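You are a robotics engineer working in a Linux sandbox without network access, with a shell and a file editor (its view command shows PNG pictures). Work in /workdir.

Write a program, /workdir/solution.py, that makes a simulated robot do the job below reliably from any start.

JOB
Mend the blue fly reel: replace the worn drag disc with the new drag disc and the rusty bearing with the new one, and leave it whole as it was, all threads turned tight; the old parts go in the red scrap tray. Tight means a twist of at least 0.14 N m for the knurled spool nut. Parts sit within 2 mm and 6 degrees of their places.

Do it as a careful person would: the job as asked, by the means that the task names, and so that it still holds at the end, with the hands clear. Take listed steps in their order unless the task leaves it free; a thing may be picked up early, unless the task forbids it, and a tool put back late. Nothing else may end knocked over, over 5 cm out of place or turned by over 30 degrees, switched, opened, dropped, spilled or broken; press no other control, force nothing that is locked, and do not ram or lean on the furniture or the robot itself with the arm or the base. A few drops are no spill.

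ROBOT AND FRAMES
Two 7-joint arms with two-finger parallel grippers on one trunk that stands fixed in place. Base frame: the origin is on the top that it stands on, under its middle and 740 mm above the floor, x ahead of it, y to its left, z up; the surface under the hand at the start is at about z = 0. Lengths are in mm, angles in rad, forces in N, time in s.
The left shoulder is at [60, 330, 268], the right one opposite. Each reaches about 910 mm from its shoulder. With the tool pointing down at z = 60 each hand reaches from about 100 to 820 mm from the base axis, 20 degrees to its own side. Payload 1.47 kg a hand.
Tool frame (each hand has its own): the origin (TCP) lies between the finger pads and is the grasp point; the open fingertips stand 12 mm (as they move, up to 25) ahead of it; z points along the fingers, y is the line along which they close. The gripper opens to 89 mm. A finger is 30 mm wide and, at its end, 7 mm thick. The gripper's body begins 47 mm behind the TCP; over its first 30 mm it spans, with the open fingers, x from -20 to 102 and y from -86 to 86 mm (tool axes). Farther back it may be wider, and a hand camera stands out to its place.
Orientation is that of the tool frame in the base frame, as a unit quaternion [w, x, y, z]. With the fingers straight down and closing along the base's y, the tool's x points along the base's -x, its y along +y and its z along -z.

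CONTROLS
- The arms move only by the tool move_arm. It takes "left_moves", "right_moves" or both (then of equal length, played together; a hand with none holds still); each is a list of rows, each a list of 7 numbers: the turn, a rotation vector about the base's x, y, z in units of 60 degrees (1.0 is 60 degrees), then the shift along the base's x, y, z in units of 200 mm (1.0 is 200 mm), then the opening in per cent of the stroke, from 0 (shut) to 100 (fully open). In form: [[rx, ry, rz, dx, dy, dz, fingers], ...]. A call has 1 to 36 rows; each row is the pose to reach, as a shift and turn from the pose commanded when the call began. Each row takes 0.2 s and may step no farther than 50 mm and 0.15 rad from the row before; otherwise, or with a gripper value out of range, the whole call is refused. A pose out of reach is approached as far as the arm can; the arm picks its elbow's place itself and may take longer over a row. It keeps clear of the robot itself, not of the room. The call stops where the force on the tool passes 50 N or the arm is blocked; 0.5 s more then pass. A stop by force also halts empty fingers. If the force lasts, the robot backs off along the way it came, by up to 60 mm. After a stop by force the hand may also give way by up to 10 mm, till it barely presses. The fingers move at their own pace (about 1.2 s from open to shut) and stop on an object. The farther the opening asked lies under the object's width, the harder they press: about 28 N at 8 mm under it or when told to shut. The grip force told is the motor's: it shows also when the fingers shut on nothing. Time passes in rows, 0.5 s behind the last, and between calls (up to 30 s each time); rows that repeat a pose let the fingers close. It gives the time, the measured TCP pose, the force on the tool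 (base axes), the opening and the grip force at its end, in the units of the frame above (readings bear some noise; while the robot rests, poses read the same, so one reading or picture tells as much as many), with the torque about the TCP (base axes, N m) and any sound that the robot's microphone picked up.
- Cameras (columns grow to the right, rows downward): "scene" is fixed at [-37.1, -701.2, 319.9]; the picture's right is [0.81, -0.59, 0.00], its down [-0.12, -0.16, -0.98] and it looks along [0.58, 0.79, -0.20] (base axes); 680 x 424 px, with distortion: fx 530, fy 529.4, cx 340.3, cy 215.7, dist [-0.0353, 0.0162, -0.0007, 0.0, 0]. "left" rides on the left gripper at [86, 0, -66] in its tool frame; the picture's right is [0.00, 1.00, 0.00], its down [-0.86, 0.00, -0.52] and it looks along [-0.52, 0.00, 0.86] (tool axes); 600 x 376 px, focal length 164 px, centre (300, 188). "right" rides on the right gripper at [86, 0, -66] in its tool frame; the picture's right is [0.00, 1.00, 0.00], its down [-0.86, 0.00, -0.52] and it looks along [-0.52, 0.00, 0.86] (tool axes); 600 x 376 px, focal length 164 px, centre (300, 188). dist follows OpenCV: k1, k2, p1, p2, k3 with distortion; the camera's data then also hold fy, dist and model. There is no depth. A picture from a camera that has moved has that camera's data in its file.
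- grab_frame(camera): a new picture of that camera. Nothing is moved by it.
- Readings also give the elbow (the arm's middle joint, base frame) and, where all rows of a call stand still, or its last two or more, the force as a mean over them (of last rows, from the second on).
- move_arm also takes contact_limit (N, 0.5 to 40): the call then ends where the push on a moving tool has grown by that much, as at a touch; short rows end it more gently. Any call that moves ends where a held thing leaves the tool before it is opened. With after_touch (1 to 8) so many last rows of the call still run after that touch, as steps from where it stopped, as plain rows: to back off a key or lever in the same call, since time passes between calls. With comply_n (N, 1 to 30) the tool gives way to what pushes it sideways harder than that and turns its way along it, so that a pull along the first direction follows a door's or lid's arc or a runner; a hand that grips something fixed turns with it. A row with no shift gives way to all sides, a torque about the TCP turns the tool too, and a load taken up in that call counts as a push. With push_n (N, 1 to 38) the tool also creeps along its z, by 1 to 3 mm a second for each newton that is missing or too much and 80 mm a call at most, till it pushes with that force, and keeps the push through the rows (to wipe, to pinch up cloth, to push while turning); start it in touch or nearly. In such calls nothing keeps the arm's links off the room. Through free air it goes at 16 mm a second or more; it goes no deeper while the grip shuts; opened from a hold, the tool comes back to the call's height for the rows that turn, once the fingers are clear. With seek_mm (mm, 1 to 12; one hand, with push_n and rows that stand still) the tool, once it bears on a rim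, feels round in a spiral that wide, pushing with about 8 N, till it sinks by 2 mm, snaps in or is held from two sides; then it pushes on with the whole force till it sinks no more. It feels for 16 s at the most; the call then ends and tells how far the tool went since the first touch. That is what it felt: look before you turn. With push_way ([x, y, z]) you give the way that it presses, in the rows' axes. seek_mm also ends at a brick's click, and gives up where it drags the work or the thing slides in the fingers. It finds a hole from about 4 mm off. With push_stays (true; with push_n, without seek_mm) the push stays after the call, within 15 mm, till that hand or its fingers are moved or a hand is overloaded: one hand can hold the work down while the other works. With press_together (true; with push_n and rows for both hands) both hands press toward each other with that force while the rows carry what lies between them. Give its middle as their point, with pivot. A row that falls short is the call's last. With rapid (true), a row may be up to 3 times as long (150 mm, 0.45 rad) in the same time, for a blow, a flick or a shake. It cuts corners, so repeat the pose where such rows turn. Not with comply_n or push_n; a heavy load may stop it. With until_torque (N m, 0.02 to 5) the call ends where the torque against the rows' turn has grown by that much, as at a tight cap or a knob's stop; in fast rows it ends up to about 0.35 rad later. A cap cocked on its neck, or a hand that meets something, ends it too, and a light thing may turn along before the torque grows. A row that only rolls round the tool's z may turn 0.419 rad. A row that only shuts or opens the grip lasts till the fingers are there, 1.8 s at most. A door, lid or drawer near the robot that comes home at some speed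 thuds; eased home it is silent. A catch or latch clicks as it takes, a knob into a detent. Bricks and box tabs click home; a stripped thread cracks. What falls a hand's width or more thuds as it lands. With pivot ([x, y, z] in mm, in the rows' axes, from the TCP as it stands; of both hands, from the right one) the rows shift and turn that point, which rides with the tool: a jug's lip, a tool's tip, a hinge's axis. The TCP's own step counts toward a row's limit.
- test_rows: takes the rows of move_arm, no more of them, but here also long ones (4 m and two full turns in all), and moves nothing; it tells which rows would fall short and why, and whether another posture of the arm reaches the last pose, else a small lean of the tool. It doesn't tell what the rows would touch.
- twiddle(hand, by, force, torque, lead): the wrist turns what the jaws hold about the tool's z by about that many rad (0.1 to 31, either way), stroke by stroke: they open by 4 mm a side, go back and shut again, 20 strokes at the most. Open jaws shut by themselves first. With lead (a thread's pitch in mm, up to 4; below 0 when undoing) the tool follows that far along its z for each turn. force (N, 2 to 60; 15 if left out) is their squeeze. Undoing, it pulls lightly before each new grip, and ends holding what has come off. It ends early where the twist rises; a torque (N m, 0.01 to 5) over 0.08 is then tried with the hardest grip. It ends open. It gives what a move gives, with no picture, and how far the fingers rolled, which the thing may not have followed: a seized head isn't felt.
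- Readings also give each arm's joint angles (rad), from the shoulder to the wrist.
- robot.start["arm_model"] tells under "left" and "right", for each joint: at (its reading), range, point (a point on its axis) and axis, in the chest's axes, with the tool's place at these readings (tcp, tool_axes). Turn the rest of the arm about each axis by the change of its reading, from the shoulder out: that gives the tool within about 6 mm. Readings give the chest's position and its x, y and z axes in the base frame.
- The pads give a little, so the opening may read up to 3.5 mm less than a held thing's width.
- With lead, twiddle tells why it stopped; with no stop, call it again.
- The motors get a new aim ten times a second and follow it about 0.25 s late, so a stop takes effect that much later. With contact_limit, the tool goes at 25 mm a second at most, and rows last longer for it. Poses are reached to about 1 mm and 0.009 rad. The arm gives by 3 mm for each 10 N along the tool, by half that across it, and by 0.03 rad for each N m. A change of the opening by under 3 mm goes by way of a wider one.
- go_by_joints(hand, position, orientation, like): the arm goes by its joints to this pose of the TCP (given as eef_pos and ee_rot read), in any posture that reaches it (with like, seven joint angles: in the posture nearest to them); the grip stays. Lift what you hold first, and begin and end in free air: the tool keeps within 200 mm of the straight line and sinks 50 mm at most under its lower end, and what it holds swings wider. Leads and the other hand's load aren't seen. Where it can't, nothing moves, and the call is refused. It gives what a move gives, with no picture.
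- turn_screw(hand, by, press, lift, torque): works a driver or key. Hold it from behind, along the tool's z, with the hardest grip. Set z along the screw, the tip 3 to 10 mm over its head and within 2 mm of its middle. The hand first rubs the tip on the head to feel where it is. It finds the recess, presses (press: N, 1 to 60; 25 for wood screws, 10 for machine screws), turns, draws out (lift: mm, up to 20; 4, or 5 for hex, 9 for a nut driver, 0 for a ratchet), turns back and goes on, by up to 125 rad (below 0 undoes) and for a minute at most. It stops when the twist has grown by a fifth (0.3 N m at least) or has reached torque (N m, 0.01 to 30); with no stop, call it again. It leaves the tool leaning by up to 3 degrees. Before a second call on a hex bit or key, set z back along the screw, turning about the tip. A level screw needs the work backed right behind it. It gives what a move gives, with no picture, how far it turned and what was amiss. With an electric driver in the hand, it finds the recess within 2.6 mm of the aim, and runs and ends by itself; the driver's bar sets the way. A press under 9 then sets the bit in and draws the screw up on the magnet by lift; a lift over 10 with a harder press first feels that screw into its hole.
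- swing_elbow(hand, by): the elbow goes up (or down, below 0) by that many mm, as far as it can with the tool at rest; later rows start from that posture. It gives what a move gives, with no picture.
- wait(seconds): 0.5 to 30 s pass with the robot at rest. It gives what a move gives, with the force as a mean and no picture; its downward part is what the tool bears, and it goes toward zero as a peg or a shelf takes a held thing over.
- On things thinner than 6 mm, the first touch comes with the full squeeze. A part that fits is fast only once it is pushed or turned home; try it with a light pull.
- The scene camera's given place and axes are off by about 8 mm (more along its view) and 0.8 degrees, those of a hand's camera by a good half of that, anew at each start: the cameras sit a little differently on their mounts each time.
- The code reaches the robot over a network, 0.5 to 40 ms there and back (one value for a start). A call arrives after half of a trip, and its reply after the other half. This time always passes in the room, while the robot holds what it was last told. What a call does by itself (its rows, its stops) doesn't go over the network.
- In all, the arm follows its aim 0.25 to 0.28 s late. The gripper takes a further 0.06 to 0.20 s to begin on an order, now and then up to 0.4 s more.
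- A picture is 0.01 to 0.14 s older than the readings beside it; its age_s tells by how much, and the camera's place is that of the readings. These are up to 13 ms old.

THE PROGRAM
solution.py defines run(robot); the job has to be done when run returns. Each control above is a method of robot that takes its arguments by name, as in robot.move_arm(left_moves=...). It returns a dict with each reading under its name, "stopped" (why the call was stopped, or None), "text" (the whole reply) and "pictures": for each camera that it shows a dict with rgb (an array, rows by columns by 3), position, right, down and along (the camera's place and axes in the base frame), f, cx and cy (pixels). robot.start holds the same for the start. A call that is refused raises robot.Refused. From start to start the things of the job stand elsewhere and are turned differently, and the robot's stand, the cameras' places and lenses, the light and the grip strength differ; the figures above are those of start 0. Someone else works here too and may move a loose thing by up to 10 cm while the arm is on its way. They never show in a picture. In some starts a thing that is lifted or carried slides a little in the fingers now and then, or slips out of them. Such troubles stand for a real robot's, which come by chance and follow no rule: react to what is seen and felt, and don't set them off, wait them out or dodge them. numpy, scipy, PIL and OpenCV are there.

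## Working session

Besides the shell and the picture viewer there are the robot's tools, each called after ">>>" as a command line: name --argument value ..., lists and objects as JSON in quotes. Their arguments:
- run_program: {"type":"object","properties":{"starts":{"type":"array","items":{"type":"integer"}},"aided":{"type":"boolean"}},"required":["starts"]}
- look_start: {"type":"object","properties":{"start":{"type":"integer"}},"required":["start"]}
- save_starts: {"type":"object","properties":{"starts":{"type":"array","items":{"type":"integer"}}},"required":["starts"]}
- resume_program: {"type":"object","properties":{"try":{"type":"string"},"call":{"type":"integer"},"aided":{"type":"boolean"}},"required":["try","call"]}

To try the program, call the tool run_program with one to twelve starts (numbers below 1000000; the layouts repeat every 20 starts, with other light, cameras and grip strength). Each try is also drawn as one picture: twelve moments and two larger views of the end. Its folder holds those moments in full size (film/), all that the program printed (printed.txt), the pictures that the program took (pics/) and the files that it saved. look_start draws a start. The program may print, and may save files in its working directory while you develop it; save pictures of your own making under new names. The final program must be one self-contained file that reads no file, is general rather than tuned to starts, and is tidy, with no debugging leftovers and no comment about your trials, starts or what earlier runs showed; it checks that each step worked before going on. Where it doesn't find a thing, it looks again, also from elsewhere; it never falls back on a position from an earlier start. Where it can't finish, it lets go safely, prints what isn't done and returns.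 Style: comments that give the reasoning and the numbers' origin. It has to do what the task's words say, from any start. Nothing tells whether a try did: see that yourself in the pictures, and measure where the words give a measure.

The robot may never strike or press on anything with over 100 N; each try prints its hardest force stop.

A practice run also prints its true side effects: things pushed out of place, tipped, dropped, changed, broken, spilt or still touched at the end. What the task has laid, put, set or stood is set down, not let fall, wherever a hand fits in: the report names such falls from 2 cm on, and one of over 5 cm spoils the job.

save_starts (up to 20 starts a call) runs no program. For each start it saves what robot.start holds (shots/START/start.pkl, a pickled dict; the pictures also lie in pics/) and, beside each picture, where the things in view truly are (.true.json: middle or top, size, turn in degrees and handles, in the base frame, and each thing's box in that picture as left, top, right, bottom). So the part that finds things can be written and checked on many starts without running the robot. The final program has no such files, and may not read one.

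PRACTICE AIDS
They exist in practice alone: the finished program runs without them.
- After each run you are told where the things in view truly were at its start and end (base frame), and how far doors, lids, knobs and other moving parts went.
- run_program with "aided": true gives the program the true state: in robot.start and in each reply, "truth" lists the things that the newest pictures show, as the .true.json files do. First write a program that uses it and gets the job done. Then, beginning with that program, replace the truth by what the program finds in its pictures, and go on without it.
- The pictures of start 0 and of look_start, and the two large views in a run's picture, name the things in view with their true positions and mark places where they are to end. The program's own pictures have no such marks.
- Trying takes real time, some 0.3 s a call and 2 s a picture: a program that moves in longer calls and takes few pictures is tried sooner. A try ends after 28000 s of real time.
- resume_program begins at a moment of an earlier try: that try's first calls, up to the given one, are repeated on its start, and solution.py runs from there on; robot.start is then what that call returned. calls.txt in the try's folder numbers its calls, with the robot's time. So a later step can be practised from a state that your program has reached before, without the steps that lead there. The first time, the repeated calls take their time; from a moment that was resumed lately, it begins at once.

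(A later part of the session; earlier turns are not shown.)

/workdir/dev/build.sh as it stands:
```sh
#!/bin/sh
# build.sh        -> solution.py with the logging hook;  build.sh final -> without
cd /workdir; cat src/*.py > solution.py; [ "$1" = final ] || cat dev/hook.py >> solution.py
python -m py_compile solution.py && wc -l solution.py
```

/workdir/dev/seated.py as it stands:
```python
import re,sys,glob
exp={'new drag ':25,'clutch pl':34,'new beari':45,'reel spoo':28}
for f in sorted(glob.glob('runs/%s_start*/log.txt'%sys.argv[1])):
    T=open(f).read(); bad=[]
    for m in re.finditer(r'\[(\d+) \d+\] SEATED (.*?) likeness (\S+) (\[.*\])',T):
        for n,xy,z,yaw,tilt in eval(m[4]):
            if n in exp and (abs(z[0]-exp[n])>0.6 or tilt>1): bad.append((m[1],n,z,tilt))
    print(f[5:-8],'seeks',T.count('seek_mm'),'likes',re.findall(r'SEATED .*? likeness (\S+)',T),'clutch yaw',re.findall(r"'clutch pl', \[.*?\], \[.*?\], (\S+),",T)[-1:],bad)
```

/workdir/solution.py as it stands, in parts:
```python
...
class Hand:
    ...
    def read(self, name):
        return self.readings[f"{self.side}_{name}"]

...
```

>>> run_program --starts '[540,542,543,546,547,548,549,553,556,557,558,559]' --aided true

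```text
start 540: the program ran to its end; ended at 854 s after 321 calls; force stops 0; side effects: none; picture: runs/045_start540/film.png
truly, at the start (base frame, mm): new drag disc middle [364.0, -241.0, 5.0], turned -158.0 degrees; new bearing middle [354.0, 125.0, 4.0], turned -43.0 degrees; reel spool middle [348.0, 0.0, 52.0], turned -90.0 degrees; knurled spool nut middle [348.0, 0.0, 72.0], turned -90.0 degrees; red scrap tray top [448.0, 300.0, 4.0], turned -93.0 degrees; reel leaflet middle [598.0, -26.0, 133.0], turned -80.0 degrees; scrap tray middle [448.0, 300.0, 11.0], turned -93.0 degrees
truly, at the end (base frame, mm): new drag disc middle [348.0, 0.0, 30.0], turned -180.0 degrees; clutch plate middle [348.0, 0.0, 40.0], turned -90.0 degrees; new bearing middle [348.0, 0.0, 49.0], turned -44.0 degrees; reel spool middle [348.0, 0.0, 52.0], turned -89.0 degrees; knurled spool nut middle [348.0, 0.0, 72.0], turned -151.0 degrees; worn drag disc middle [451.0, 318.0, 9.0], turned -76.0 degrees; rusty bearing middle [449.0, 266.0, 8.0], turned -74.0 degrees; red scrap tray top [448.0, 300.0, 4.0], turned -93.0 degrees
The reel is mended and the old parts are in the tray.

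start 542: the program ran to its end; ended at 1131 s after 469 calls; force stops 0; side effects: none; picture: runs/045_start542/film.png
truly, at the start (base frame, mm): new drag disc middle [197.0, -309.0, 5.0], turned -26.0 degrees; new bearing middle [12.0, -176.0, 4.0], turned -146.0 degrees; reel spool middle [198.0, -100.0, 52.0], turned -90.0 degrees; knurled spool nut middle [198.0, -100.0, 72.0], turned -90.0 degrees; red scrap tray top [298.0, 200.0, 4.0], turned -93.0 degrees; reel leaflet middle [479.0, -121.0, 133.0], turned -93.0 degrees; reel oil bottle middle [528.0, -620.0, 48.0], turned -90.0 degrees; reel cleaner bottle middle [548.0, -710.0, 70.0], turned -90.0 degrees; scrap tray middle [298.0, 200.0, 11.0], turned -93.0 degrees
truly, at the end (base frame, mm): reel spool middle [198.0, -100.0, 52.0], turned -90.0 degrees; knurled spool nut middle [198.0, -100.0, 72.0], turned -28.0 degrees; worn drag disc middle [298.0, 215.0, 9.0], turned 60.0 degrees; rusty bearing middle [298.0, 166.0, 8.0], turned -180.0 degrees; red scrap tray top [298.0, 200.0, 4.0], turned -93.0 degrees
Trying again: the fingers did not close on the spool nut.
The reel is mended and the old parts are in the tray.

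start 543: the program ran to its end; ended at 1196 s after 435 calls; force stops 0; side effects: none; picture: runs/045_start543/film.png
truly, at the start (base frame, mm): new drag disc middle [19.0, -103.0, 5.0], turned -53.0 degrees; new bearing middle [57.0, -206.0, 4.0], turned -110.0 degrees; reel spool middle [148.0, 0.0, 52.0], turned -90.0 degrees; knurled spool nut middle [148.0, 0.0, 72.0], turned -90.0 degrees; red scrap tray top [248.0, 300.0, 4.0], turned -93.0 degrees; reel leaflet middle [416.0, -17.0, 133.0], turned -100.0 degrees; scrap tray middle [248.0, 300.0, 11.0], turned -93.0 degrees
truly, at the end (base frame, mm): reel spool middle [148.0, 0.0, 52.0], turned -90.0 degrees; knurled spool nut middle [148.0, 0.0, 72.0], turned -76.0 degrees; worn drag disc middle [248.0, 317.0, 9.0], turned -78.0 degrees; rusty bearing middle [245.0, 267.0, 8.0], turned -77.0 degrees; red scrap tray top [248.0, 300.0, 4.0], turned -93.0 degrees
The reel is mended and the old parts are in the tray.

start 546: the program ran to its end; ended at 1088 s after 371 calls; force stops 0; side effects: none; picture: runs/045_start546/film.png
truly, at the start (base frame, mm): new drag disc middle [154.0, -232.0, 5.0], turned -149.0 degrees; new bearing middle [258.0, -230.0, 4.0], turned -36.0 degrees; reel spool middle [148.0, -50.0, 52.0], turned -90.0 degrees; knurled spool nut middle [148.0, -50.0, 72.0], turned -90.0 degrees; reel leaflet middle [401.0, -140.0, 133.0], turned -92.0 degrees; reel oil bottle middle [478.0, -570.0, 48.0], turned -90.0 degrees; reel cleaner bottle middle [498.0, -660.0, 70.0], turned -90.0 degrees
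truly, at the end (base frame, mm): reel spool middle [148.0, -50.0, 52.0], turned -90.0 degrees; knurled spool nut middle [148.0, -50.0, 72.0], turned -107.0 degrees; worn drag disc middle [249.0, 268.0, 9.0], turned 75.0 degrees; rusty bearing middle [245.0, 216.0, 8.0], turned 75.0 degrees; red scrap tray top [248.0, 250.0, 4.0], turned -93.0 degrees; reel leaflet middle [401.0, -140.0, 133.0], turned -92.0 degrees
The reel is mended and the old parts are in the tray.

start 547: the program ran to its end; ended at 928 s after 444 calls; force stops 0; side effects: none; picture: runs/045_start547/film.png
truly, at the start (base frame, mm): new drag disc middle [692.0, -156.0, 5.0], turned -63.0 degrees; new bearing middle [682.0, 201.0, 4.0], turned 44.0 degrees; reel spool middle [500.0, 48.0, 52.0], turned 0.0 degrees; knurled spool nut middle [500.0, 48.0, 72.0], turned 0.0 degrees; red scrap tray top [200.0, 148.0, 4.0], turned -3.0 degrees; reel leaflet middle [529.0, 353.0, 133.0], turned -1.0 degrees; scrap tray middle [200.0, 148.0, 11.0], turned -3.0 degrees
truly, at the end (base frame, mm): new drag disc middle [500.0, 48.0, 30.0], turned -90.0 degrees; new bearing middle [500.0, 48.0, 49.0], turned 30.0 degrees; reel spool middle [500.0, 48.0, 52.0], turned -1.0 degrees; knurled spool nut middle [500.0, 48.0, 72.0], turned 31.0 degrees; worn drag disc middle [184.0, 151.0, 9.0], turned 0.0 degrees; rusty bearing middle [233.0, 148.0, 8.0], turned 91.0 degrees; red scrap tray top [200.0, 148.0, 4.0], turned -3.0 degrees; reel leaflet middle [529.0, 353.0, 133.0], turned -1.0 degrees
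The reel is mended and the old parts are in the tray.

start 548: the program ran to its end; ended at 865 s after 316 calls; force stops 0; side effects: none; picture: runs/045_start548/film.png
truly, at the start (base frame, mm): new drag disc middle [322.0, -434.0, 5.0], turned -130.0 degrees; new bearing middle [317.0, -343.0, 4.0], turned 56.0 degrees; reel spool middle [248.0, -100.0, 52.0], turned -90.0 degrees; knurled spool nut middle [248.0, -100.0, 72.0], turned -90.0 degrees; red scrap tray top [348.0, 200.0, 4.0], turned -93.0 degrees; reel leaflet middle [510.0, -114.0, 133.0], turned -90.0 degrees; scrap tray middle [348.0, 200.0, 11.0], turned -93.0 degrees
truly, at the end (base frame, mm): reel spool middle [248.0, -100.0, 52.0], turned -90.0 degrees; knurled spool nut middle [248.0, -100.0, 72.0], turned -63.0 degrees; worn drag disc middle [347.0, 217.0, 9.0], turned 90.0 degrees; rusty bearing middle [347.0, 166.0, 8.0], turned 0.0 degrees; red scrap tray top [348.0, 200.0, 4.0], turned -93.0 degrees
The reel is mended and the old parts are in the tray.

start 549: the program ran to its end; ended at 905 s after 358 calls; force stops 0; side effects: none; picture: runs/045_start549/film.png
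truly, at the start (base frame, mm): new drag disc middle [536.0, -94.0, 5.0], turned -89.0 degrees; new bearing middle [735.0, -30.0, 4.0], turned -24.0 degrees; reel spool middle [500.0, 48.0, 52.0], turned 0.0 degrees; knurled spool nut middle [500.0, 48.0, 72.0], turned 0.0 degrees; red scrap tray top [200.0, 148.0, 4.0], turned -3.0 degrees; reel leaflet middle [425.0, 336.0, 133.0], turned 2.0 degrees; scrap tray middle [200.0, 148.0, 11.0], turned -3.0 degrees
truly, at the end (base frame, mm): new drag disc middle [500.0, 48.0, 30.0], turned -90.0 degrees; new bearing middle [500.0, 48.0, 49.0], turned -32.0 degrees; reel spool middle [500.0, 48.0, 52.0], turned 1.0 degrees; knurled spool nut middle [500.0, 48.0, 72.0], turned 44.0 degrees; worn drag disc middle [183.0, 150.0, 9.0], turned -41.0 degrees; rusty bearing middle [235.0, 148.0, 8.0], turned -89.0 degrees; red scrap tray top [200.0, 148.0, 4.0], turned -3.0 degrees; reel leaflet middle [425.0, 336.0, 133.0], turned 2.0 degrees
The reel is mended and the old parts are in the tray.

start 553: the program ran to its end; ended at 921 s after 355 calls; force stops 0; side effects: none; picture: runs/045_start553/film.png
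truly, at the start (base frame, mm): new drag disc middle [212.0, -322.0, 5.0], turned 73.0 degrees; new bearing middle [165.0, -64.0, 4.0], turned -71.0 degrees; reel spool middle [248.0, -150.0, 52.0], turned -90.0 degrees; knurled spool nut middle [248.0, -150.0, 72.0], turned -90.0 degrees; red scrap tray top [348.0, 150.0, 4.0], turned -93.0 degrees; reel leaflet middle [513.0, -190.0, 133.0], turned -80.0 degrees; scrap tray middle [348.0, 150.0, 11.0], turned -93.0 degrees; reel oil bottle middle [578.0, -670.0, 48.0], turned -90.0 degrees; reel cleaner bottle middle [598.0, -760.0, 70.0], turned -90.0 degrees
truly, at the end (base frame, mm): reel spool middle [248.0, -150.0, 52.0], turned -90.0 degrees; knurled spool nut middle [248.0, -150.0, 72.0], turned -61.0 degrees; worn drag disc middle [348.0, 167.0, 9.0], turned -90.0 degrees; rusty bearing middle [349.0, 118.0, 8.0], turned 0.0 degrees; red scrap tray top [348.0, 150.0, 4.0], turned -93.0 degrees; reel leaflet middle [513.0, -190.0, 133.0], turned -80.0 degrees
The reel is mended and the old parts are in the tray.

start 556: the program ran to its end; ended at 825 s after 303 calls; force stops 0; side effects: none; picture: runs/045_start556/film.png
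truly, at the start (base frame, mm): new drag disc middle [259.0, -218.0, 5.0], turned 1.0 degrees; new bearing middle [447.0, -222.0, 4.0], turned 113.0 degrees; reel spool middle [298.0, -50.0, 52.0], turned -90.0 degrees; knurled spool nut middle [298.0, -50.0, 72.0], turned -90.0 degrees; red scrap tray top [398.0, 250.0, 4.0], turned -93.0 degrees; scrap tray middle [398.0, 250.0, 11.0], turned -93.0 degrees; reel leaflet middle [606.0, -21.0, 133.0], turned -88.0 degrees
truly, at the end (base frame, mm): reel spool middle [298.0, -50.0, 52.0], turned -90.0 degrees; knurled spool nut middle [298.0, -50.0, 72.0], turned -61.0 degrees; worn drag disc middle [401.0, 267.0, 9.0], turned -90.0 degrees; rusty bearing middle [398.0, 217.0, 8.0], turned 0.0 degrees; red scrap tray top [398.0, 250.0, 4.0], turned -93.0 degrees
The reel is mended and the old parts are in the tray.

start 557: the program ran to its end; ended at 873 s after 337 calls; force stops 0; side effects: none; picture: runs/045_start557/film.png
truly, at the start (base frame, mm): new drag disc middle [197.0, -275.0, 5.0], turned 155.0 degrees; new bearing middle [304.0, -104.0, 4.0], turned -131.0 degrees; reel spool middle [298.0, 50.0, 52.0], turned -90.0 degrees; knurled spool nut middle [298.0, 50.0, 72.0], turned -90.0 degrees; red scrap tray top [398.0, 350.0, 4.0], turned -93.0 degrees; reel leaflet middle [570.0, 16.0, 133.0], turned -80.0 degrees; scrap tray middle [398.0, 350.0, 11.0], turned -93.0 degrees
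truly, at the end (base frame, mm): new drag disc middle [298.0, 50.0, 30.0], turned 180.0 degrees; clutch plate middle [298.0, 50.0, 40.0], turned -90.0 degrees; new bearing middle [298.0, 50.0, 49.0], turned -130.0 degrees; reel spool middle [298.0, 50.0, 52.0], turned -89.0 degrees; knurled spool nut middle [298.0, 50.0, 72.0], turned 14.0 degrees; worn drag disc middle [400.0, 367.0, 9.0], turned -90.0 degrees; rusty bearing middle [396.0, 317.0, 8.0], turned -77.0 degrees; red scrap tray top [398.0, 350.0, 4.0], turned -93.0 degrees
The reel is mended and the old parts are in the tray.

start 558: the program ran to its end; ended at 1369 s after 562 calls; force stops 0; side effects: none; picture: runs/045_start558/film.png
truly, at the start (base frame, mm): new drag disc middle [30.0, -135.0, 5.0], turned 3.0 degrees; new bearing middle [215.0, -99.0, 4.0], turned -77.0 degrees; reel spool middle [198.0, 50.0, 52.0], turned -90.0 degrees; knurled spool nut middle [198.0, 50.0, 72.0], turned -90.0 degrees; red scrap tray top [298.0, 350.0, 4.0], turned -93.0 degrees; reel leaflet middle [446.0, -48.0, 133.0], turned -101.0 degrees; scrap tray middle [298.0, 350.0, 11.0], turned -93.0 degrees
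truly, at the end (base frame, mm): reel spool middle [198.0, 50.0, 52.0], turned -90.0 degrees; knurled spool nut middle [198.0, 50.0, 72.0], turned 31.0 degrees; worn drag disc middle [296.0, 334.0, 9.0], turned -165.0 degrees; rusty bearing middle [300.0, 385.0, 8.0], turned -75.0 degrees; red scrap tray top [298.0, 350.0, 4.0], turned -93.0 degrees
Trying again: the clutch plate has left the fingers.
Trying again: the fingers did not close on the new drag disc.
Trying again: the new drag disc sits 5 mm off in the fingers.
The reel is mended and the old parts are in the tray.

start 559: the program ran to its end; ended at 862 s after 328 calls; force stops 0; side effects: none; picture: runs/045_start559/film.png
truly, at the start (base frame, mm): new drag disc middle [292.0, -300.0, 5.0], turned -70.0 degrees; new bearing middle [154.0, -187.0, 4.0], turned -7.0 degrees; reel spool middle [248.0, -150.0, 52.0], turned -90.0 degrees; knurled spool nut middle [248.0, -150.0, 72.0], turned -90.0 degrees; red scrap tray top [348.0, 150.0, 4.0], turned -93.0 degrees; reel leaflet middle [524.0, -126.0, 133.0], turned -92.0 degrees; reel oil bottle middle [578.0, -670.0, 48.0], turned -90.0 degrees; scrap tray middle [348.0, 150.0, 11.0], turned -93.0 degrees; reel cleaner bottle middle [598.0, -760.0, 70.0], turned -90.0 degrees
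truly, at the end (base frame, mm): reel spool middle [248.0, -150.0, 52.0], turned -89.0 degrees; knurled spool nut middle [248.0, -150.0, 72.0], turned -166.0 degrees; worn drag disc middle [347.0, 167.0, 9.0], turned -90.0 degrees; rusty bearing middle [349.0, 115.0, 8.0], turned -180.0 degrees; red scrap tray top [348.0, 150.0, 4.0], turned -93.0 degrees
The reel is mended and the old parts are in the tray.
```

```bash
cd /workdir && python dev/seated.py 045 | grep -v '\[\]$'; grep -l -E "hardest press|Traceback" runs/045*/log.txt; grep -h "twiddle" runs/045*/log.txt | grep -c "torque asked"; dev/build.sh final; python - <<'E'
import ast,re
s=open('/workdir/solution.py').read(); t=ast.parse(s)
names=[n.name for n in ast.walk(t) if isinstance(n,(ast.FunctionDef,ast.ClassDef))]+[x.id for n in t.body if isinstance(n,ast.Assign) for tg in n.targets for x in ast.walk(tg) if isinstance(x,ast.Name)]
print('unused:',[n for n in set(names) if len(re.findall(r'\b'+n+r'\b',s))<2])
print(re.findall(r'.*\b(?:truth|open\(|pickle|layout|trial|start \d|imwrite|print\().*',s))
print('3 blanks',s.count('\n\n\n\n'),'trailing',len(re.findall(r' \n',s)),'long',sum(len(l)>120 for l in s.split('\n')))
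# unused locals
for f in ast.walk(t):
    if isinstance(f,ast.FunctionDef):
        st={n.id for n in ast.walk(f) if isinstance(n,ast.Name) and isinstance(n.ctx,ast.Store)}|{a.arg for a in f.args.args}; ld={n.id for n in ast.walk(f) if isinstance(n,ast.Name) and isinstance(n.ctx,ast.Load)}
        if st-ld-{'_','self'}: print(f.name,st-ld-{'_','self'})
E
grep -n "# " solution.py | grep -i -E "earlier|run |tried|showed|seen" | cut -c1-150; sed -n '/def rise/,/def routes/p' solution.py
```

```text
12
2025 solution.py
unused: ['__post_init__']
['                print(f"Trying again: {setback}.")', '        print("The reel is mended and the old parts are in the tray.")', '        print(f"Stopped: {reason}. Not done: {\', \'.join(f\'{verb} {part.name}\' for verb, _, part in steps)}.")', '        print(f"The hand could not be cleared: {reason}.")']
3 blanks 0 trailing 0 long 0
859:        # The rings on a face run together at a flat angle, so there they count for little.
874:        # Unlike a strip, a part that is seen edge on has two ends.
990:        # What is unseen beside and behind the robot, or at the rim of the view, is merely hidden.
1109:        self.seen = []            # the loose things in the newest picture
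1110:        self.tried = []           # the poses in which it has reached for a part in vain
    def rise(self):
        """Straight up till the hand can travel, gently while something may still be in the way."""
        hand, part, start = self.hand, self.held, self.hand.pose
        top = self.least_height(start)
        for last in (False, False, True):
            if hand.pose.z > top - 3 or hand.go(start.at(top), step=10, contact_limit=15):
                return
            if part and (hand.read("ft_force")[2] < -20 or last and hand.touched):      # it is not torn loose
                hand.go(start, step=3, contact_limit=30)
                part.on_spindle = length(start.xy - self.bench.reel.xy) < FINGER_HALF
                self.release()
                raise Setback(f"the {part.name} does not come free")

    def stances(self, xy, z, low, shift, headings, cost):
        """Poses over a place, best first: with room round the hand down to the height low, the
        wrist not near its stop, and no more turning or leaning than needed."""
        hand, rated = self.hand, []
        azimuth = hand.azimuth(xy)
        for heading in [azimuth, *np.radians(np.arange(0, 360, 15))] if headings is None else headings:
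            tcp = xy - shift * unit(heading)
            leans = [self.held_lean] if self.held else hand.leans(tcp, z)
            for lean, wrist in product(leans, wrap(heading - azimuth) + np.array([-2 * np.pi, 0, 2 * np.pi])):
                # A lean only helps along the arm; the elbow helps the wrist a little past its stop.
                along = lean * np.cos(wrist)
                if abs(wrist) < (1.0 if lean else 3.6) and hand.ceiling(tcp, along) >= z:
                    pose = Pose(tcp, z, azimuth + wrist, lean)
                    room = self.bench.room_for_hand(pose.at(low), hand.opening, self.held)
                    missed = sum(length(other.position - pose.position) < 70 and abs(other.heading - pose.heading) < 1
                                 for other in hand.missed)
                    shortfalls = ((3, 30 - room), (100, abs(wrist) - 2.6), (60 if lean else 3, abs(wrist)),
                                  (500, np.sqrt(abs(lean))), (5, abs(pose.heading - hand.pose.heading)), (60, missed),
                                  (0.2, hand.strain(tcp)), (10, ARM_FOLD + 40 - hand.wrist_reach(tcp, along)))
                    rated.append((penalty(shortfalls) + cost(heading), pose))
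        return [pose for _, pose in sorted(rated, key=lambda pair: pair[0])]

    def routes(self, goal):
```

>>> run_program --starts '[1000,1001,1002,1003,1004,1005,1006,1007,1008,1009,1010,1011]'

```text
start 1000: the program ran to its end; ended at 845 s after 310 calls; force stops 0; side effects: none; picture: runs/046_start1000/film.png
truly, at the start (base frame, mm): new drag disc middle [364.0, -241.0, 5.0], turned -158.0 degrees; new bearing middle [354.0, 125.0, 4.0], turned -43.0 degrees; reel spool middle [348.0, 0.0, 52.0], turned -90.0 degrees; knurled spool nut middle [348.0, 0.0, 72.0], turned -90.0 degrees; red scrap tray top [448.0, 300.0, 4.0], turned -93.0 degrees; reel leaflet middle [598.0, -26.0, 133.0], turned -80.0 degrees; scrap tray middle [448.0, 300.0, 11.0], turned -93.0 degrees
truly, at the end (base frame, mm): new drag disc middle [348.0, 0.0, 30.0], turned -179.0 degrees; clutch plate middle [348.0, 1.0, 40.0], turned -90.0 degrees; new bearing middle [348.0, 0.0, 49.0], turned -44.0 degrees; reel spool middle [348.0, 0.0, 52.0], turned -89.0 degrees; knurled spool nut middle [348.0, 0.0, 72.0], turned -167.0 degrees; worn drag disc middle [452.0, 318.0, 9.0], turned -77.0 degrees; rusty bearing middle [450.0, 267.0, 8.0], turned -75.0 degrees; red scrap tray top [448.0, 300.0, 4.0], turned -93.0 degrees
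The reel is mended and the old parts are in the tray.

start 1001: the program ran to its end; ended at 1166 s after 520 calls; force stops 0; side effects: none; picture: runs/046_start1001/film.png
truly, at the start (base frame, mm): new drag disc middle [225.0, -166.0, 5.0], turned -175.0 degrees; new bearing middle [218.0, -255.0, 4.0], turned -37.0 degrees; reel spool middle [248.0, 0.0, 52.0], turned -90.0 degrees; knurled spool nut middle [248.0, 0.0, 72.0], turned -90.0 degrees; red scrap tray top [348.0, 300.0, 4.0], turned -93.0 degrees; reel leaflet middle [499.0, -112.0, 133.0], turned -80.0 degrees; scrap tray middle [348.0, 300.0, 11.0], turned -93.0 degrees
truly, at the end (base frame, mm): new drag disc middle [248.0, 0.0, 30.0], turned -90.0 degrees; clutch plate middle [248.0, 0.0, 40.0], turned -90.0 degrees; reel spool middle [248.0, 0.0, 52.0], turned -89.0 degrees; knurled spool nut middle [248.0, 0.0, 72.0], turned 165.0 degrees; worn drag disc middle [349.0, 317.0, 9.0], turned -54.0 degrees; rusty bearing middle [348.0, 266.0, 8.0], turned -75.0 degrees; red scrap tray top [348.0, 300.0, 4.0], turned -93.0 degrees
Trying again: the spool has left the fingers.
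Trying again: the new drag disc has left the fingers.
The reel is mended and the old parts are in the tray.

start 1002: the program ran to its end; ended at 959 s after 373 calls; force stops 0; side effects: none; picture: runs/046_start1002/film.png
truly, at the start (base frame, mm): new drag disc middle [197.0, -309.0, 5.0], turned -26.0 degrees; new bearing middle [12.0, -176.0, 4.0], turned -146.0 degrees; reel spool middle [198.0, -100.0, 52.0], turned -90.0 degrees; knurled spool nut middle [198.0, -100.0, 72.0], turned -90.0 degrees; red scrap tray top [298.0, 200.0, 4.0], turned -93.0 degrees; reel leaflet middle [479.0, -121.0, 133.0], turned -93.0 degrees; reel oil bottle middle [528.0, -620.0, 48.0], turned -90.0 degrees; scrap tray middle [298.0, 200.0, 11.0], turned -93.0 degrees; reel cleaner bottle middle [548.0, -710.0, 70.0], turned -90.0 degrees
truly, at the end (base frame, mm): reel spool middle [198.0, -100.0, 52.0], turned -90.0 degrees; knurled spool nut middle [198.0, -100.0, 72.0], turned -44.0 degrees; worn drag disc middle [297.0, 217.0, 9.0], turned 60.0 degrees; rusty bearing middle [295.0, 165.0, 8.0], turned 180.0 degrees; red scrap tray top [298.0, 200.0, 4.0], turned -93.0 degrees
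The reel is mended and the old parts are in the tray.

start 1003: the program ran to its end; ended at 1115 s after 381 calls; force stops 0; side effects: none; picture: runs/046_start1003/film.png
truly, at the start (base frame, mm): new drag disc middle [19.0, -103.0, 5.0], turned -53.0 degrees; new bearing middle [57.0, -206.0, 4.0], turned -110.0 degrees; reel spool middle [148.0, 0.0, 52.0], turned -90.0 degrees; knurled spool nut middle [148.0, 0.0, 72.0], turned -90.0 degrees; red scrap tray top [248.0, 300.0, 4.0], turned -93.0 degrees; reel leaflet middle [416.0, -17.0, 133.0], turned -101.0 degrees; scrap tray middle [248.0, 300.0, 11.0], turned -93.0 degrees
truly, at the end (base frame, mm): reel spool middle [148.0, 0.0, 52.0], turned -89.0 degrees; knurled spool nut middle [148.0, 0.0, 72.0], turned -77.0 degrees; worn drag disc middle [248.0, 318.0, 9.0], turned -79.0 degrees; rusty bearing middle [246.0, 265.0, 8.0], turned 0.0 degrees; red scrap tray top [248.0, 300.0, 4.0], turned -93.0 degrees
The reel is mended and the old parts are in the tray.

start 1004: the program ran to its end; ended at 822 s after 313 calls; force stops 0; side effects: none; picture: runs/046_start1004/film.png
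truly, at the start (base frame, mm): new drag disc middle [309.0, -347.0, 5.0], turned 78.0 degrees; new bearing middle [229.0, -182.0, 4.0], turned 145.0 degrees; reel spool middle [298.0, 0.0, 52.0], turned -90.0 degrees; knurled spool nut middle [298.0, 0.0, 72.0], turned -90.0 degrees; red scrap tray top [398.0, 300.0, 4.0], turned -93.0 degrees; reel leaflet middle [551.0, -153.0, 133.0], turned -90.0 degrees; scrap tray middle [398.0, 300.0, 11.0], turned -93.0 degrees
truly, at the end (base frame, mm): reel spool middle [298.0, 0.0, 52.0], turned -89.0 degrees; knurled spool nut middle [298.0, 0.0, 72.0], turned -76.0 degrees; worn drag disc middle [404.0, 318.0, 9.0], turned -77.0 degrees; rusty bearing middle [397.0, 265.0, 8.0], turned -75.0 degrees; red scrap tray top [398.0, 300.0, 4.0], turned -93.0 degrees
The reel is mended and the old parts are in the tray.

start 1005: the program ran to its end; ended at 859 s after 328 calls; force stops 0; side effects: none; picture: runs/046_start1005/film.png
truly, at the start (base frame, mm): new drag disc middle [158.0, -33.0, 5.0], turned -132.0 degrees; new bearing middle [283.0, -166.0, 4.0], turned 69.0 degrees; reel spool middle [298.0, 0.0, 52.0], turned -90.0 degrees; knurled spool nut middle [298.0, 0.0, 72.0], turned -90.0 degrees; red scrap tray top [398.0, 300.0, 4.0], turned -93.0 degrees; reel leaflet middle [524.0, -162.0, 133.0], turned -97.0 degrees; scrap tray middle [398.0, 300.0, 11.0], turned -93.0 degrees
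truly, at the end (base frame, mm): new drag disc middle [298.0, 0.0, 30.0], turned -90.0 degrees; clutch plate middle [298.0, 0.0, 40.0], turned -90.0 degrees; new bearing middle [298.0, 0.0, 49.0], turned 72.0 degrees; reel spool middle [298.0, 0.0, 52.0], turned -89.0 degrees; knurled spool nut middle [298.0, 0.0, 72.0], turned 48.0 degrees; worn drag disc middle [401.0, 321.0, 9.0], turned -77.0 degrees; rusty bearing middle [399.0, 266.0, 8.0], turned -75.0 degrees; red scrap tray top [398.0, 300.0, 4.0], turned -93.0 degrees
The reel is mended and the old parts are in the tray.

start 1006: the program ran to its end; ended at 1085 s after 386 calls; force stops 0; side effects: none; picture: runs/046_start1006/film.png
truly, at the start (base frame, mm): new drag disc middle [154.0, -232.0, 5.0], turned -149.0 degrees; new bearing middle [258.0, -230.0, 4.0], turned -36.0 degrees; reel spool middle [148.0, -50.0, 52.0], turned -90.0 degrees; knurled spool nut middle [148.0, -50.0, 72.0], turned -90.0 degrees; red scrap tray top [248.0, 250.0, 4.0], turned -93.0 degrees; reel leaflet middle [401.0, -140.0, 133.0], turned -92.0 degrees; reel oil bottle middle [478.0, -570.0, 48.0], turned -90.0 degrees
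truly, at the end (base frame, mm): reel spool middle [148.0, -50.0, 52.0], turned -90.0 degrees; knurled spool nut middle [148.0, -50.0, 72.0], turned -136.0 degrees; worn drag disc middle [249.0, 268.0, 9.0], turned 75.0 degrees; rusty bearing middle [246.0, 217.0, 8.0], turned 76.0 degrees; red scrap tray top [248.0, 250.0, 4.0], turned -93.0 degrees; reel leaflet middle [401.0, -140.0, 133.0], turned -92.0 degrees
The reel is mended and the old parts are in the tray.

start 1007: the program ran to its end; ended at 973 s after 415 calls; force stops 0; side effects: none; picture: runs/046_start1007/film.png
truly, at the start (base frame, mm): new drag disc middle [692.0, -156.0, 5.0], turned -63.0 degrees; new bearing middle [682.0, 201.0, 4.0], turned 44.0 degrees; reel spool middle [500.0, 48.0, 52.0], turned 0.0 degrees; knurled spool nut middle [500.0, 48.0, 72.0], turned 0.0 degrees; red scrap tray top [200.0, 148.0, 4.0], turned -3.0 degrees; reel leaflet middle [529.0, 353.0, 133.0], turned -2.0 degrees; scrap tray middle [200.0, 148.0, 11.0], turned -3.0 degrees
truly, at the end (base frame, mm): reel spool middle [500.0, 48.0, 52.0], turned 0.0 degrees; knurled spool nut middle [500.0, 48.0, 72.0], turned -61.0 degrees; worn drag disc middle [183.0, 152.0, 9.0], turned 0.0 degrees; rusty bearing middle [235.0, 148.0, 8.0], turned 90.0 degrees; red scrap tray top [200.0, 148.0, 4.0], turned -3.0 degrees; reel leaflet middle [529.0, 353.0, 133.0], turned -2.0 degrees
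The reel is mended and the old parts are in the tray.

start 1008: the program ran to its end; ended at 890 s after 326 calls; force stops 0; side effects: none; picture: runs/046_start1008/film.png
truly, at the start (base frame, mm): new drag disc middle [322.0, -434.0, 5.0], turned -130.0 degrees; new bearing middle [317.0, -343.0, 4.0], turned 56.0 degrees; reel spool middle [248.0, -100.0, 52.0], turned -90.0 degrees; knurled spool nut middle [248.0, -100.0, 72.0], turned -90.0 degrees; red scrap tray top [348.0, 200.0, 4.0], turned -93.0 degrees; reel leaflet middle [510.0, -114.0, 133.0], turned -90.0 degrees; scrap tray middle [348.0, 200.0, 11.0], turned -93.0 degrees; reel oil bottle middle [578.0, -620.0, 48.0], turned -90.0 degrees
truly, at the end (base frame, mm): reel spool middle [248.0, -100.0, 52.0], turned -90.0 degrees; knurled spool nut middle [248.0, -100.0, 72.0], turned -49.0 degrees; worn drag disc middle [349.0, 216.0, 9.0], turned 90.0 degrees; rusty bearing middle [347.0, 166.0, 8.0], turned 0.0 degrees; red scrap tray top [348.0, 200.0, 4.0], turned -93.0 degrees
The reel is mended and the old parts are in the tray.

start 1009: the program ran to its end; ended at 873 s after 327 calls; force stops 0; side effects: none; picture: runs/046_start1009/film.png
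truly, at the start (base frame, mm): new drag disc middle [536.0, -94.0, 5.0], turned -89.0 degrees; new bearing middle [735.0, -30.0, 4.0], turned -24.0 degrees; reel spool middle [500.0, 48.0, 52.0], turned 0.0 degrees; knurled spool nut middle [500.0, 48.0, 72.0], turned 0.0 degrees; red scrap tray top [200.0, 148.0, 4.0], turned -3.0 degrees; reel leaflet middle [425.0, 336.0, 133.0], turned 2.0 degrees; scrap tray middle [200.0, 148.0, 11.0], turned -3.0 degrees
truly, at the end (base frame, mm): new drag disc middle [500.0, 48.0, 30.0], turned -89.0 degrees; new bearing middle [500.0, 48.0, 49.0], turned -18.0 degrees; reel spool middle [500.0, 48.0, 52.0], turned 0.0 degrees; knurled spool nut middle [500.0, 48.0, 72.0], turned 44.0 degrees; worn drag disc middle [182.0, 150.0, 9.0], turned -45.0 degrees; rusty bearing middle [235.0, 149.0, 8.0], turned -90.0 degrees; red scrap tray top [200.0, 148.0, 4.0], turned -3.0 degrees; reel leaflet middle [425.0, 336.0, 133.0], turned 2.0 degrees
The reel is mended and the old parts are in the tray.

start 1010: the program ran to its end; ended at 843 s after 328 calls; force stops 0; side effects: none; picture: runs/046_start1010/film.png
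truly, at the start (base frame, mm): new drag disc middle [300.0, -187.0, 5.0], turned 27.0 degrees; new bearing middle [206.0, -178.0, 4.0], turned -122.0 degrees; reel spool middle [198.0, -50.0, 52.0], turned -90.0 degrees; knurled spool nut middle [198.0, -50.0, 72.0], turned -90.0 degrees; red scrap tray top [298.0, 250.0, 4.0], turned -93.0 degrees; reel leaflet middle [498.0, -160.0, 133.0], turned -93.0 degrees; scrap tray middle [298.0, 250.0, 11.0], turned -93.0 degrees; reel oil bottle middle [528.0, -570.0, 48.0], turned -90.0 degrees
truly, at the end (base frame, mm): new drag disc middle [198.0, -50.0, 30.0], turned 0.0 degrees; clutch plate middle [198.0, -50.0, 40.0], turned -90.0 degrees; new bearing middle [198.0, -50.0, 49.0], turned -121.0 degrees; reel spool middle [198.0, -50.0, 52.0], turned -89.0 degrees; knurled spool nut middle [198.0, -50.0, 72.0], turned 45.0 degrees; worn drag disc middle [299.0, 268.0, 9.0], turned -15.0 degrees; rusty bearing middle [297.0, 218.0, 8.0], turned 0.0 degrees; red scrap tray top [298.0, 250.0, 4.0], turned -93.0 degrees; reel leaflet middle [498.0, -160.0, 133.0], turned -93.0 degrees
The reel is mended and the old parts are in the tray.

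start 1011: the program ran to its end; ended at 964 s after 396 calls; force stops 0; side effects: none; picture: runs/046_start1011/film.png
truly, at the start (base frame, mm): new drag disc middle [351.0, -136.0, 5.0], turned -100.0 degrees; new bearing middle [228.0, -154.0, 4.0], turned -62.0 degrees; reel spool middle [248.0, 50.0, 52.0], turned -90.0 degrees; knurled spool nut middle [248.0, 50.0, 72.0], turned -90.0 degrees; red scrap tray top [348.0, 350.0, 4.0], turned -93.0 degrees; reel leaflet middle [531.0, 12.0, 133.0], turned -86.0 degrees; scrap tray middle [348.0, 350.0, 11.0], turned -93.0 degrees
truly, at the end (base frame, mm): new drag disc middle [248.0, 50.0, 30.0], turned -89.0 degrees; clutch plate middle [248.0, 50.0, 40.0], turned -90.0 degrees; new bearing middle [248.0, 50.0, 49.0], turned -62.0 degrees; reel spool middle [248.0, 50.0, 52.0], turned -90.0 degrees; knurled spool nut middle [248.0, 50.0, 72.0], turned -150.0 degrees; worn drag disc middle [348.0, 333.0, 9.0], turned -90.0 degrees; rusty bearing middle [350.0, 383.0, 8.0], turned -75.0 degrees; red scrap tray top [348.0, 350.0, 4.0], turned -93.0 degrees
Trying again: the fingers did not close on the clutch plate.
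The reel is mended and the old parts are in the tray.
```

>>> run_program --starts '[1012,1013,1014,1015,1016,1017,1018,1019,1022,1023,1026,1027]'

```text
start 1012: the program ran to its end; ended at 881 s after 347 calls; force stops 0; side effects: none; picture: runs/047_start1012/film.png
truly, at the start (base frame, mm): new drag disc middle [199.0, -222.0, 5.0], turned -25.0 degrees; new bearing middle [347.0, -189.0, 4.0], turned 65.0 degrees; reel spool middle [248.0, -50.0, 52.0], turned -90.0 degrees; knurled spool nut middle [248.0, -50.0, 72.0], turned -90.0 degrees; red scrap tray top [348.0, 250.0, 4.0], turned -93.0 degrees; reel leaflet middle [554.0, -131.0, 133.0], turned -91.0 degrees; scrap tray middle [348.0, 250.0, 11.0], turned -93.0 degrees
truly, at the end (base frame, mm): reel spool middle [248.0, -50.0, 52.0], turned -89.0 degrees; knurled spool nut middle [248.0, -50.0, 72.0], turned 30.0 degrees; worn drag disc middle [350.0, 267.0, 9.0], turned -120.0 degrees; rusty bearing middle [347.0, 216.0, 8.0], turned -76.0 degrees; red scrap tray top [348.0, 250.0, 4.0], turned -93.0 degrees
The reel is mended and the old parts are in the tray.

start 1013: the program ran to its end; ended at 862 s after 321 calls; force stops 0; side effects: none; picture: runs/047_start1013/film.png
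truly, at the start (base frame, mm): new drag disc middle [212.0, -322.0, 5.0], turned 73.0 degrees; new bearing middle [165.0, -64.0, 4.0], turned -71.0 degrees; reel spool middle [248.0, -150.0, 52.0], turned -90.0 degrees; knurled spool nut middle [248.0, -150.0, 72.0], turned -90.0 degrees; red scrap tray top [348.0, 150.0, 4.0], turned -93.0 degrees; reel leaflet middle [513.0, -190.0, 133.0], turned -80.0 degrees; scrap tray middle [348.0, 150.0, 11.0], turned -93.0 degrees
truly, at the end (base frame, mm): reel spool middle [248.0, -150.0, 52.0], turned -88.0 degrees; knurled spool nut middle [248.0, -150.0, 72.0], turned 44.0 degrees; worn drag disc middle [350.0, 166.0, 9.0], turned -30.0 degrees; rusty bearing middle [348.0, 116.0, 8.0], turned 0.0 degrees; red scrap tray top [348.0, 150.0, 4.0], turned -93.0 degrees; reel leaflet middle [513.0, -190.0, 133.0], turned -80.0 degrees
The reel is mended and the old parts are in the tray.

start 1014: the program ran to its end; ended at 979 s after 407 calls; force stops 0; side effects: none; picture: runs/047_start1014/film.png
truly, at the start (base frame, mm): new drag disc middle [224.0, -193.0, 5.0], turned -60.0 degrees; new bearing middle [315.0, -126.0, 4.0], turned 175.0 degrees; reel spool middle [248.0, 0.0, 52.0], turned -90.0 degrees; knurled spool nut middle [248.0, 0.0, 72.0], turned -90.0 degrees; red scrap tray top [348.0, 300.0, 4.0], turned -93.0 degrees; reel leaflet middle [526.0, -29.0, 133.0], turned -96.0 degrees; scrap tray middle [348.0, 300.0, 11.0], turned -93.0 degrees
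truly, at the end (base frame, mm): reel spool middle [248.0, 0.0, 52.0], turned -89.0 degrees; knurled spool nut middle [248.0, 0.0, 72.0], turned 29.0 degrees; worn drag disc middle [352.0, 316.0, 9.0], turned -33.0 degrees; rusty bearing middle [347.0, 266.0, 8.0], turned -74.0 degrees; red scrap tray top [348.0, 300.0, 4.0], turned -93.0 degrees
Trying again: the fingers did not close on the clutch plate.
The reel is mended and the old parts are in the tray.

start 1015: the program ran to its end; ended at 886 s after 341 calls; force stops 0; side effects: none; picture: runs/047_start1015/film.png
truly, at the start (base frame, mm): new drag disc middle [420.0, -309.0, 5.0], turned -50.0 degrees; new bearing middle [450.0, -232.0, 4.0], turned 90.0 degrees; reel spool middle [298.0, -100.0, 52.0], turned -90.0 degrees; knurled spool nut middle [298.0, -100.0, 72.0], turned -90.0 degrees; red scrap tray top [398.0, 200.0, 4.0], turned -93.0 degrees; scrap tray middle [398.0, 200.0, 11.0], turned -93.0 degrees; reel leaflet middle [596.0, -151.0, 133.0], turned -88.0 degrees
truly, at the end (base frame, mm): reel spool middle [298.0, -100.0, 52.0], turned -89.0 degrees; knurled spool nut middle [298.0, -100.0, 72.0], turned -61.0 degrees; worn drag disc middle [401.0, 217.0, 9.0], turned -30.0 degrees; rusty bearing middle [397.0, 166.0, 8.0], turned 0.0 degrees; red scrap tray top [398.0, 200.0, 4.0], turned -93.0 degrees
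The reel is mended and the old parts are in the tray.

start 1016: the program ran to its end; ended at 858 s after 339 calls; force stops 0; side effects: none; picture: runs/047_start1016/film.png
truly, at the start (base frame, mm): new drag disc middle [259.0, -218.0, 5.0], turned 1.0 degrees; new bearing middle [447.0, -222.0, 4.0], turned 113.0 degrees; reel spool middle [298.0, -50.0, 52.0], turned -90.0 degrees; knurled spool nut middle [298.0, -50.0, 72.0], turned -90.0 degrees; red scrap tray top [398.0, 250.0, 4.0], turned -93.0 degrees; scrap tray middle [398.0, 250.0, 11.0], turned -93.0 degrees; reel leaflet middle [606.0, -21.0, 133.0], turned -88.0 degrees
truly, at the end (base frame, mm): new drag disc middle [298.0, -50.0, 30.0], turned 1.0 degrees; clutch plate middle [298.0, -50.0, 40.0], turned -91.0 degrees; reel spool middle [298.0, -50.0, 52.0], turned -88.0 degrees; knurled spool nut middle [298.0, -50.0, 72.0], turned 45.0 degrees; worn drag disc middle [401.0, 267.0, 9.0], turned -90.0 degrees; rusty bearing middle [396.0, 216.0, 8.0], turned 0.0 degrees; red scrap tray top [398.0, 250.0, 4.0], turned -93.0 degrees
The reel is mended and the old parts are in the tray.

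start 1017: the program ran to its end; ended at 1101 s after 501 calls; force stops 0; side effects: none; picture: runs/047_start1017/film.png
truly, at the start (base frame, mm): new drag disc middle [197.0, -275.0, 5.0], turned 155.0 degrees; new bearing middle [304.0, -104.0, 4.0], turned -131.0 degrees; reel spool middle [298.0, 50.0, 52.0], turned -90.0 degrees; knurled spool nut middle [298.0, 50.0, 72.0], turned -90.0 degrees; red scrap tray top [398.0, 350.0, 4.0], turned -93.0 degrees; scrap tray middle [398.0, 350.0, 11.0], turned -93.0 degrees; reel leaflet middle [570.0, 16.0, 133.0], turned -80.0 degrees
truly, at the end (base frame, mm): new drag disc middle [298.0, 50.0, 30.0], turned 179.0 degrees; clutch plate middle [298.0, 50.0, 40.0], turned -90.0 degrees; new bearing middle [298.0, 50.0, 49.0], turned -130.0 degrees; reel spool middle [298.0, 50.0, 52.0], turned -88.0 degrees; knurled spool nut middle [298.0, 50.0, 72.0], turned 48.0 degrees; worn drag disc middle [403.0, 366.0, 9.0], turned -90.0 degrees; rusty bearing middle [397.0, 316.0, 8.0], turned 167.0 degrees; red scrap tray top [398.0, 350.0, 4.0], turned -93.0 degrees
Trying again: the rusty bearing has left the fingers.
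The reel is mended and the old parts are in the tray.

start 1018: the program ran to its end; ended at 975 s after 373 calls; force stops 0; side effects: none; picture: runs/047_start1018/film.png
truly, at the start (base frame, mm): new drag disc middle [30.0, -135.0, 5.0], turned 3.0 degrees; new bearing middle [215.0, -99.0, 4.0], turned -77.0 degrees; reel spool middle [198.0, 50.0, 52.0], turned -90.0 degrees; knurled spool nut middle [198.0, 50.0, 72.0], turned -90.0 degrees; red scrap tray top [298.0, 350.0, 4.0], turned -93.0 degrees; reel leaflet middle [446.0, -48.0, 133.0], turned -101.0 degrees; scrap tray middle [298.0, 350.0, 11.0], turned -93.0 degrees
truly, at the end (base frame, mm): reel spool middle [198.0, 50.0, 52.0], turned -89.0 degrees; knurled spool nut middle [198.0, 50.0, 72.0], turned 29.0 degrees; worn drag disc middle [298.0, 331.0, 9.0], turned 0.0 degrees; rusty bearing middle [300.0, 384.0, 8.0], turned -75.0 degrees; red scrap tray top [298.0, 350.0, 4.0], turned -93.0 degrees
The reel is mended and the old parts are in the tray.

start 1019: the program ran to its end; ended at 902 s after 372 calls; force stops 0; side effects: none; picture: runs/047_start1019/film.png
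truly, at the start (base frame, mm): new drag disc middle [292.0, -300.0, 5.0], turned -70.0 degrees; new bearing middle [154.0, -187.0, 4.0], turned -7.0 degrees; reel spool middle [248.0, -150.0, 52.0], turned -90.0 degrees; knurled spool nut middle [248.0, -150.0, 72.0], turned -90.0 degrees; red scrap tray top [348.0, 150.0, 4.0], turned -93.0 degrees; reel leaflet middle [524.0, -126.0, 133.0], turned -92.0 degrees; scrap tray middle [348.0, 150.0, 11.0], turned -93.0 degrees
truly, at the end (base frame, mm): reel spool middle [248.0, -150.0, 52.0], turned -88.0 degrees; knurled spool nut middle [248.0, -150.0, 72.0], turned -178.0 degrees; worn drag disc middle [350.0, 167.0, 9.0], turned -75.0 degrees; rusty bearing middle [351.0, 116.0, 8.0], turned -85.0 degrees; red scrap tray top [348.0, 150.0, 4.0], turned -93.0 degrees
Trying again: the rusty bearing has left the fingers.
The reel is mended and the old parts are in the tray.

start 1022: the program ran to its end; ended at 1017 s after 404 calls; force stops 0; side effects: none; picture: runs/047_start1022/film.png
truly, at the start (base frame, mm): new drag disc middle [197.0, -309.0, 5.0], turned -26.0 degrees; new bearing middle [12.0, -176.0, 4.0], turned -146.0 degrees; reel spool middle [198.0, -100.0, 52.0], turned -90.0 degrees; knurled spool nut middle [198.0, -100.0, 72.0], turned -90.0 degrees; red scrap tray top [298.0, 200.0, 4.0], turned -93.0 degrees; reel leaflet middle [479.0, -121.0, 133.0], turned -93.0 degrees; reel oil bottle middle [528.0, -620.0, 48.0], turned -90.0 degrees; reel cleaner bottle middle [548.0, -710.0, 70.0], turned -90.0 degrees; scrap tray middle [298.0, 200.0, 11.0], turned -93.0 degrees
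truly, at the end (base frame, mm): reel spool middle [198.0, -100.0, 52.0], turned -90.0 degrees; knurled spool nut middle [198.0, -100.0, 72.0], turned -54.0 degrees; worn drag disc middle [297.0, 218.0, 9.0], turned 60.0 degrees; rusty bearing middle [295.0, 166.0, 8.0], turned 180.0 degrees; red scrap tray top [298.0, 200.0, 4.0], turned -93.0 degrees
The reel is mended and the old parts are in the tray.

start 1023: the program ran to its end; ended at 1185 s after 447 calls; force stops 0; side effects: none; picture: runs/047_start1023/film.png
truly, at the start (base frame, mm): new drag disc middle [19.0, -103.0, 5.0], turned -53.0 degrees; new bearing middle [57.0, -206.0, 4.0], turned -110.0 degrees; reel spool middle [148.0, 0.0, 52.0], turned -90.0 degrees; knurled spool nut middle [148.0, 0.0, 72.0], turned -90.0 degrees; red scrap tray top [248.0, 300.0, 4.0], turned -93.0 degrees; reel leaflet middle [416.0, -17.0, 133.0], turned -100.0 degrees; scrap tray middle [248.0, 300.0, 11.0], turned -93.0 degrees
truly, at the end (base frame, mm): reel spool middle [148.0, 0.0, 52.0], turned -88.0 degrees; knurled spool nut middle [148.0, 0.0, 72.0], turned -77.0 degrees; worn drag disc middle [248.0, 317.0, 9.0], turned -79.0 degrees; rusty bearing middle [246.0, 266.0, 8.0], turned -75.0 degrees; red scrap tray top [248.0, 300.0, 4.0], turned -93.0 degrees
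Trying again: the spool has left the fingers.
The reel is mended and the old parts are in the tray.

start 1026: the program ran to its end; ended at 1700 s after 786 calls; force stops 0; side effects: none; picture: runs/047_start1026/film.png
truly, at the start (base frame, mm): new drag disc middle [154.0, -232.0, 5.0], turned -149.0 degrees; new bearing middle [258.0, -230.0, 4.0], turned -36.0 degrees; reel spool middle [148.0, -50.0, 52.0], turned -90.0 degrees; knurled spool nut middle [148.0, -50.0, 72.0], turned -90.0 degrees; red scrap tray top [248.0, 250.0, 4.0], turned -93.0 degrees; reel leaflet middle [401.0, -140.0, 133.0], turned -92.0 degrees; reel oil bottle middle [478.0, -570.0, 48.0], turned -90.0 degrees
truly, at the end (base frame, mm): reel spool middle [148.0, -50.0, 52.0], turned -90.0 degrees; knurled spool nut middle [148.0, -50.0, 72.0], turned -60.0 degrees; worn drag disc middle [253.0, 274.0, 9.0], turned -15.0 degrees; rusty bearing middle [251.0, 223.0, 8.0], turned 76.0 degrees; red scrap tray top [254.0, 258.0, 4.0], turned -93.0 degrees; reel leaflet middle [401.0, -140.0, 133.0], turned -92.0 degrees
Trying again: the spool has left the fingers.
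Trying again: the clutch plate has left the fingers.
Trying again: the clutch plate has left the fingers.
The reel is mended and the old parts are in the tray.

start 1027: the program ran to its end; ended at 915 s after 468 calls; force stops 0; side effects: none; picture: runs/047_start1027/film.png
truly, at the start (base frame, mm): new drag disc middle [692.0, -156.0, 5.0], turned -63.0 degrees; new bearing middle [682.0, 201.0, 4.0], turned 44.0 degrees; reel spool middle [500.0, 48.0, 52.0], turned 0.0 degrees; knurled spool nut middle [500.0, 48.0, 72.0], turned 0.0 degrees; red scrap tray top [200.0, 148.0, 4.0], turned -3.0 degrees; reel leaflet middle [529.0, 353.0, 133.0], turned -2.0 degrees; scrap tray middle [200.0, 148.0, 11.0], turned -3.0 degrees
truly, at the end (base frame, mm): new drag disc middle [500.0, 48.0, 30.0], turned -90.0 degrees; new bearing middle [500.0, 48.0, 49.0], turned 39.0 degrees; reel spool middle [500.0, 48.0, 52.0], turned -1.0 degrees; knurled spool nut middle [500.0, 48.0, 72.0], turned 45.0 degrees; worn drag disc middle [183.0, 148.0, 9.0], turned 0.0 degrees; rusty bearing middle [235.0, 148.0, 8.0], turned 90.0 degrees; red scrap tray top [200.0, 148.0, 4.0], turned -3.0 degrees; reel leaflet middle [529.0, 353.0, 133.0], turned -2.0 degrees
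The reel is mended and the old parts are in the tray.
```

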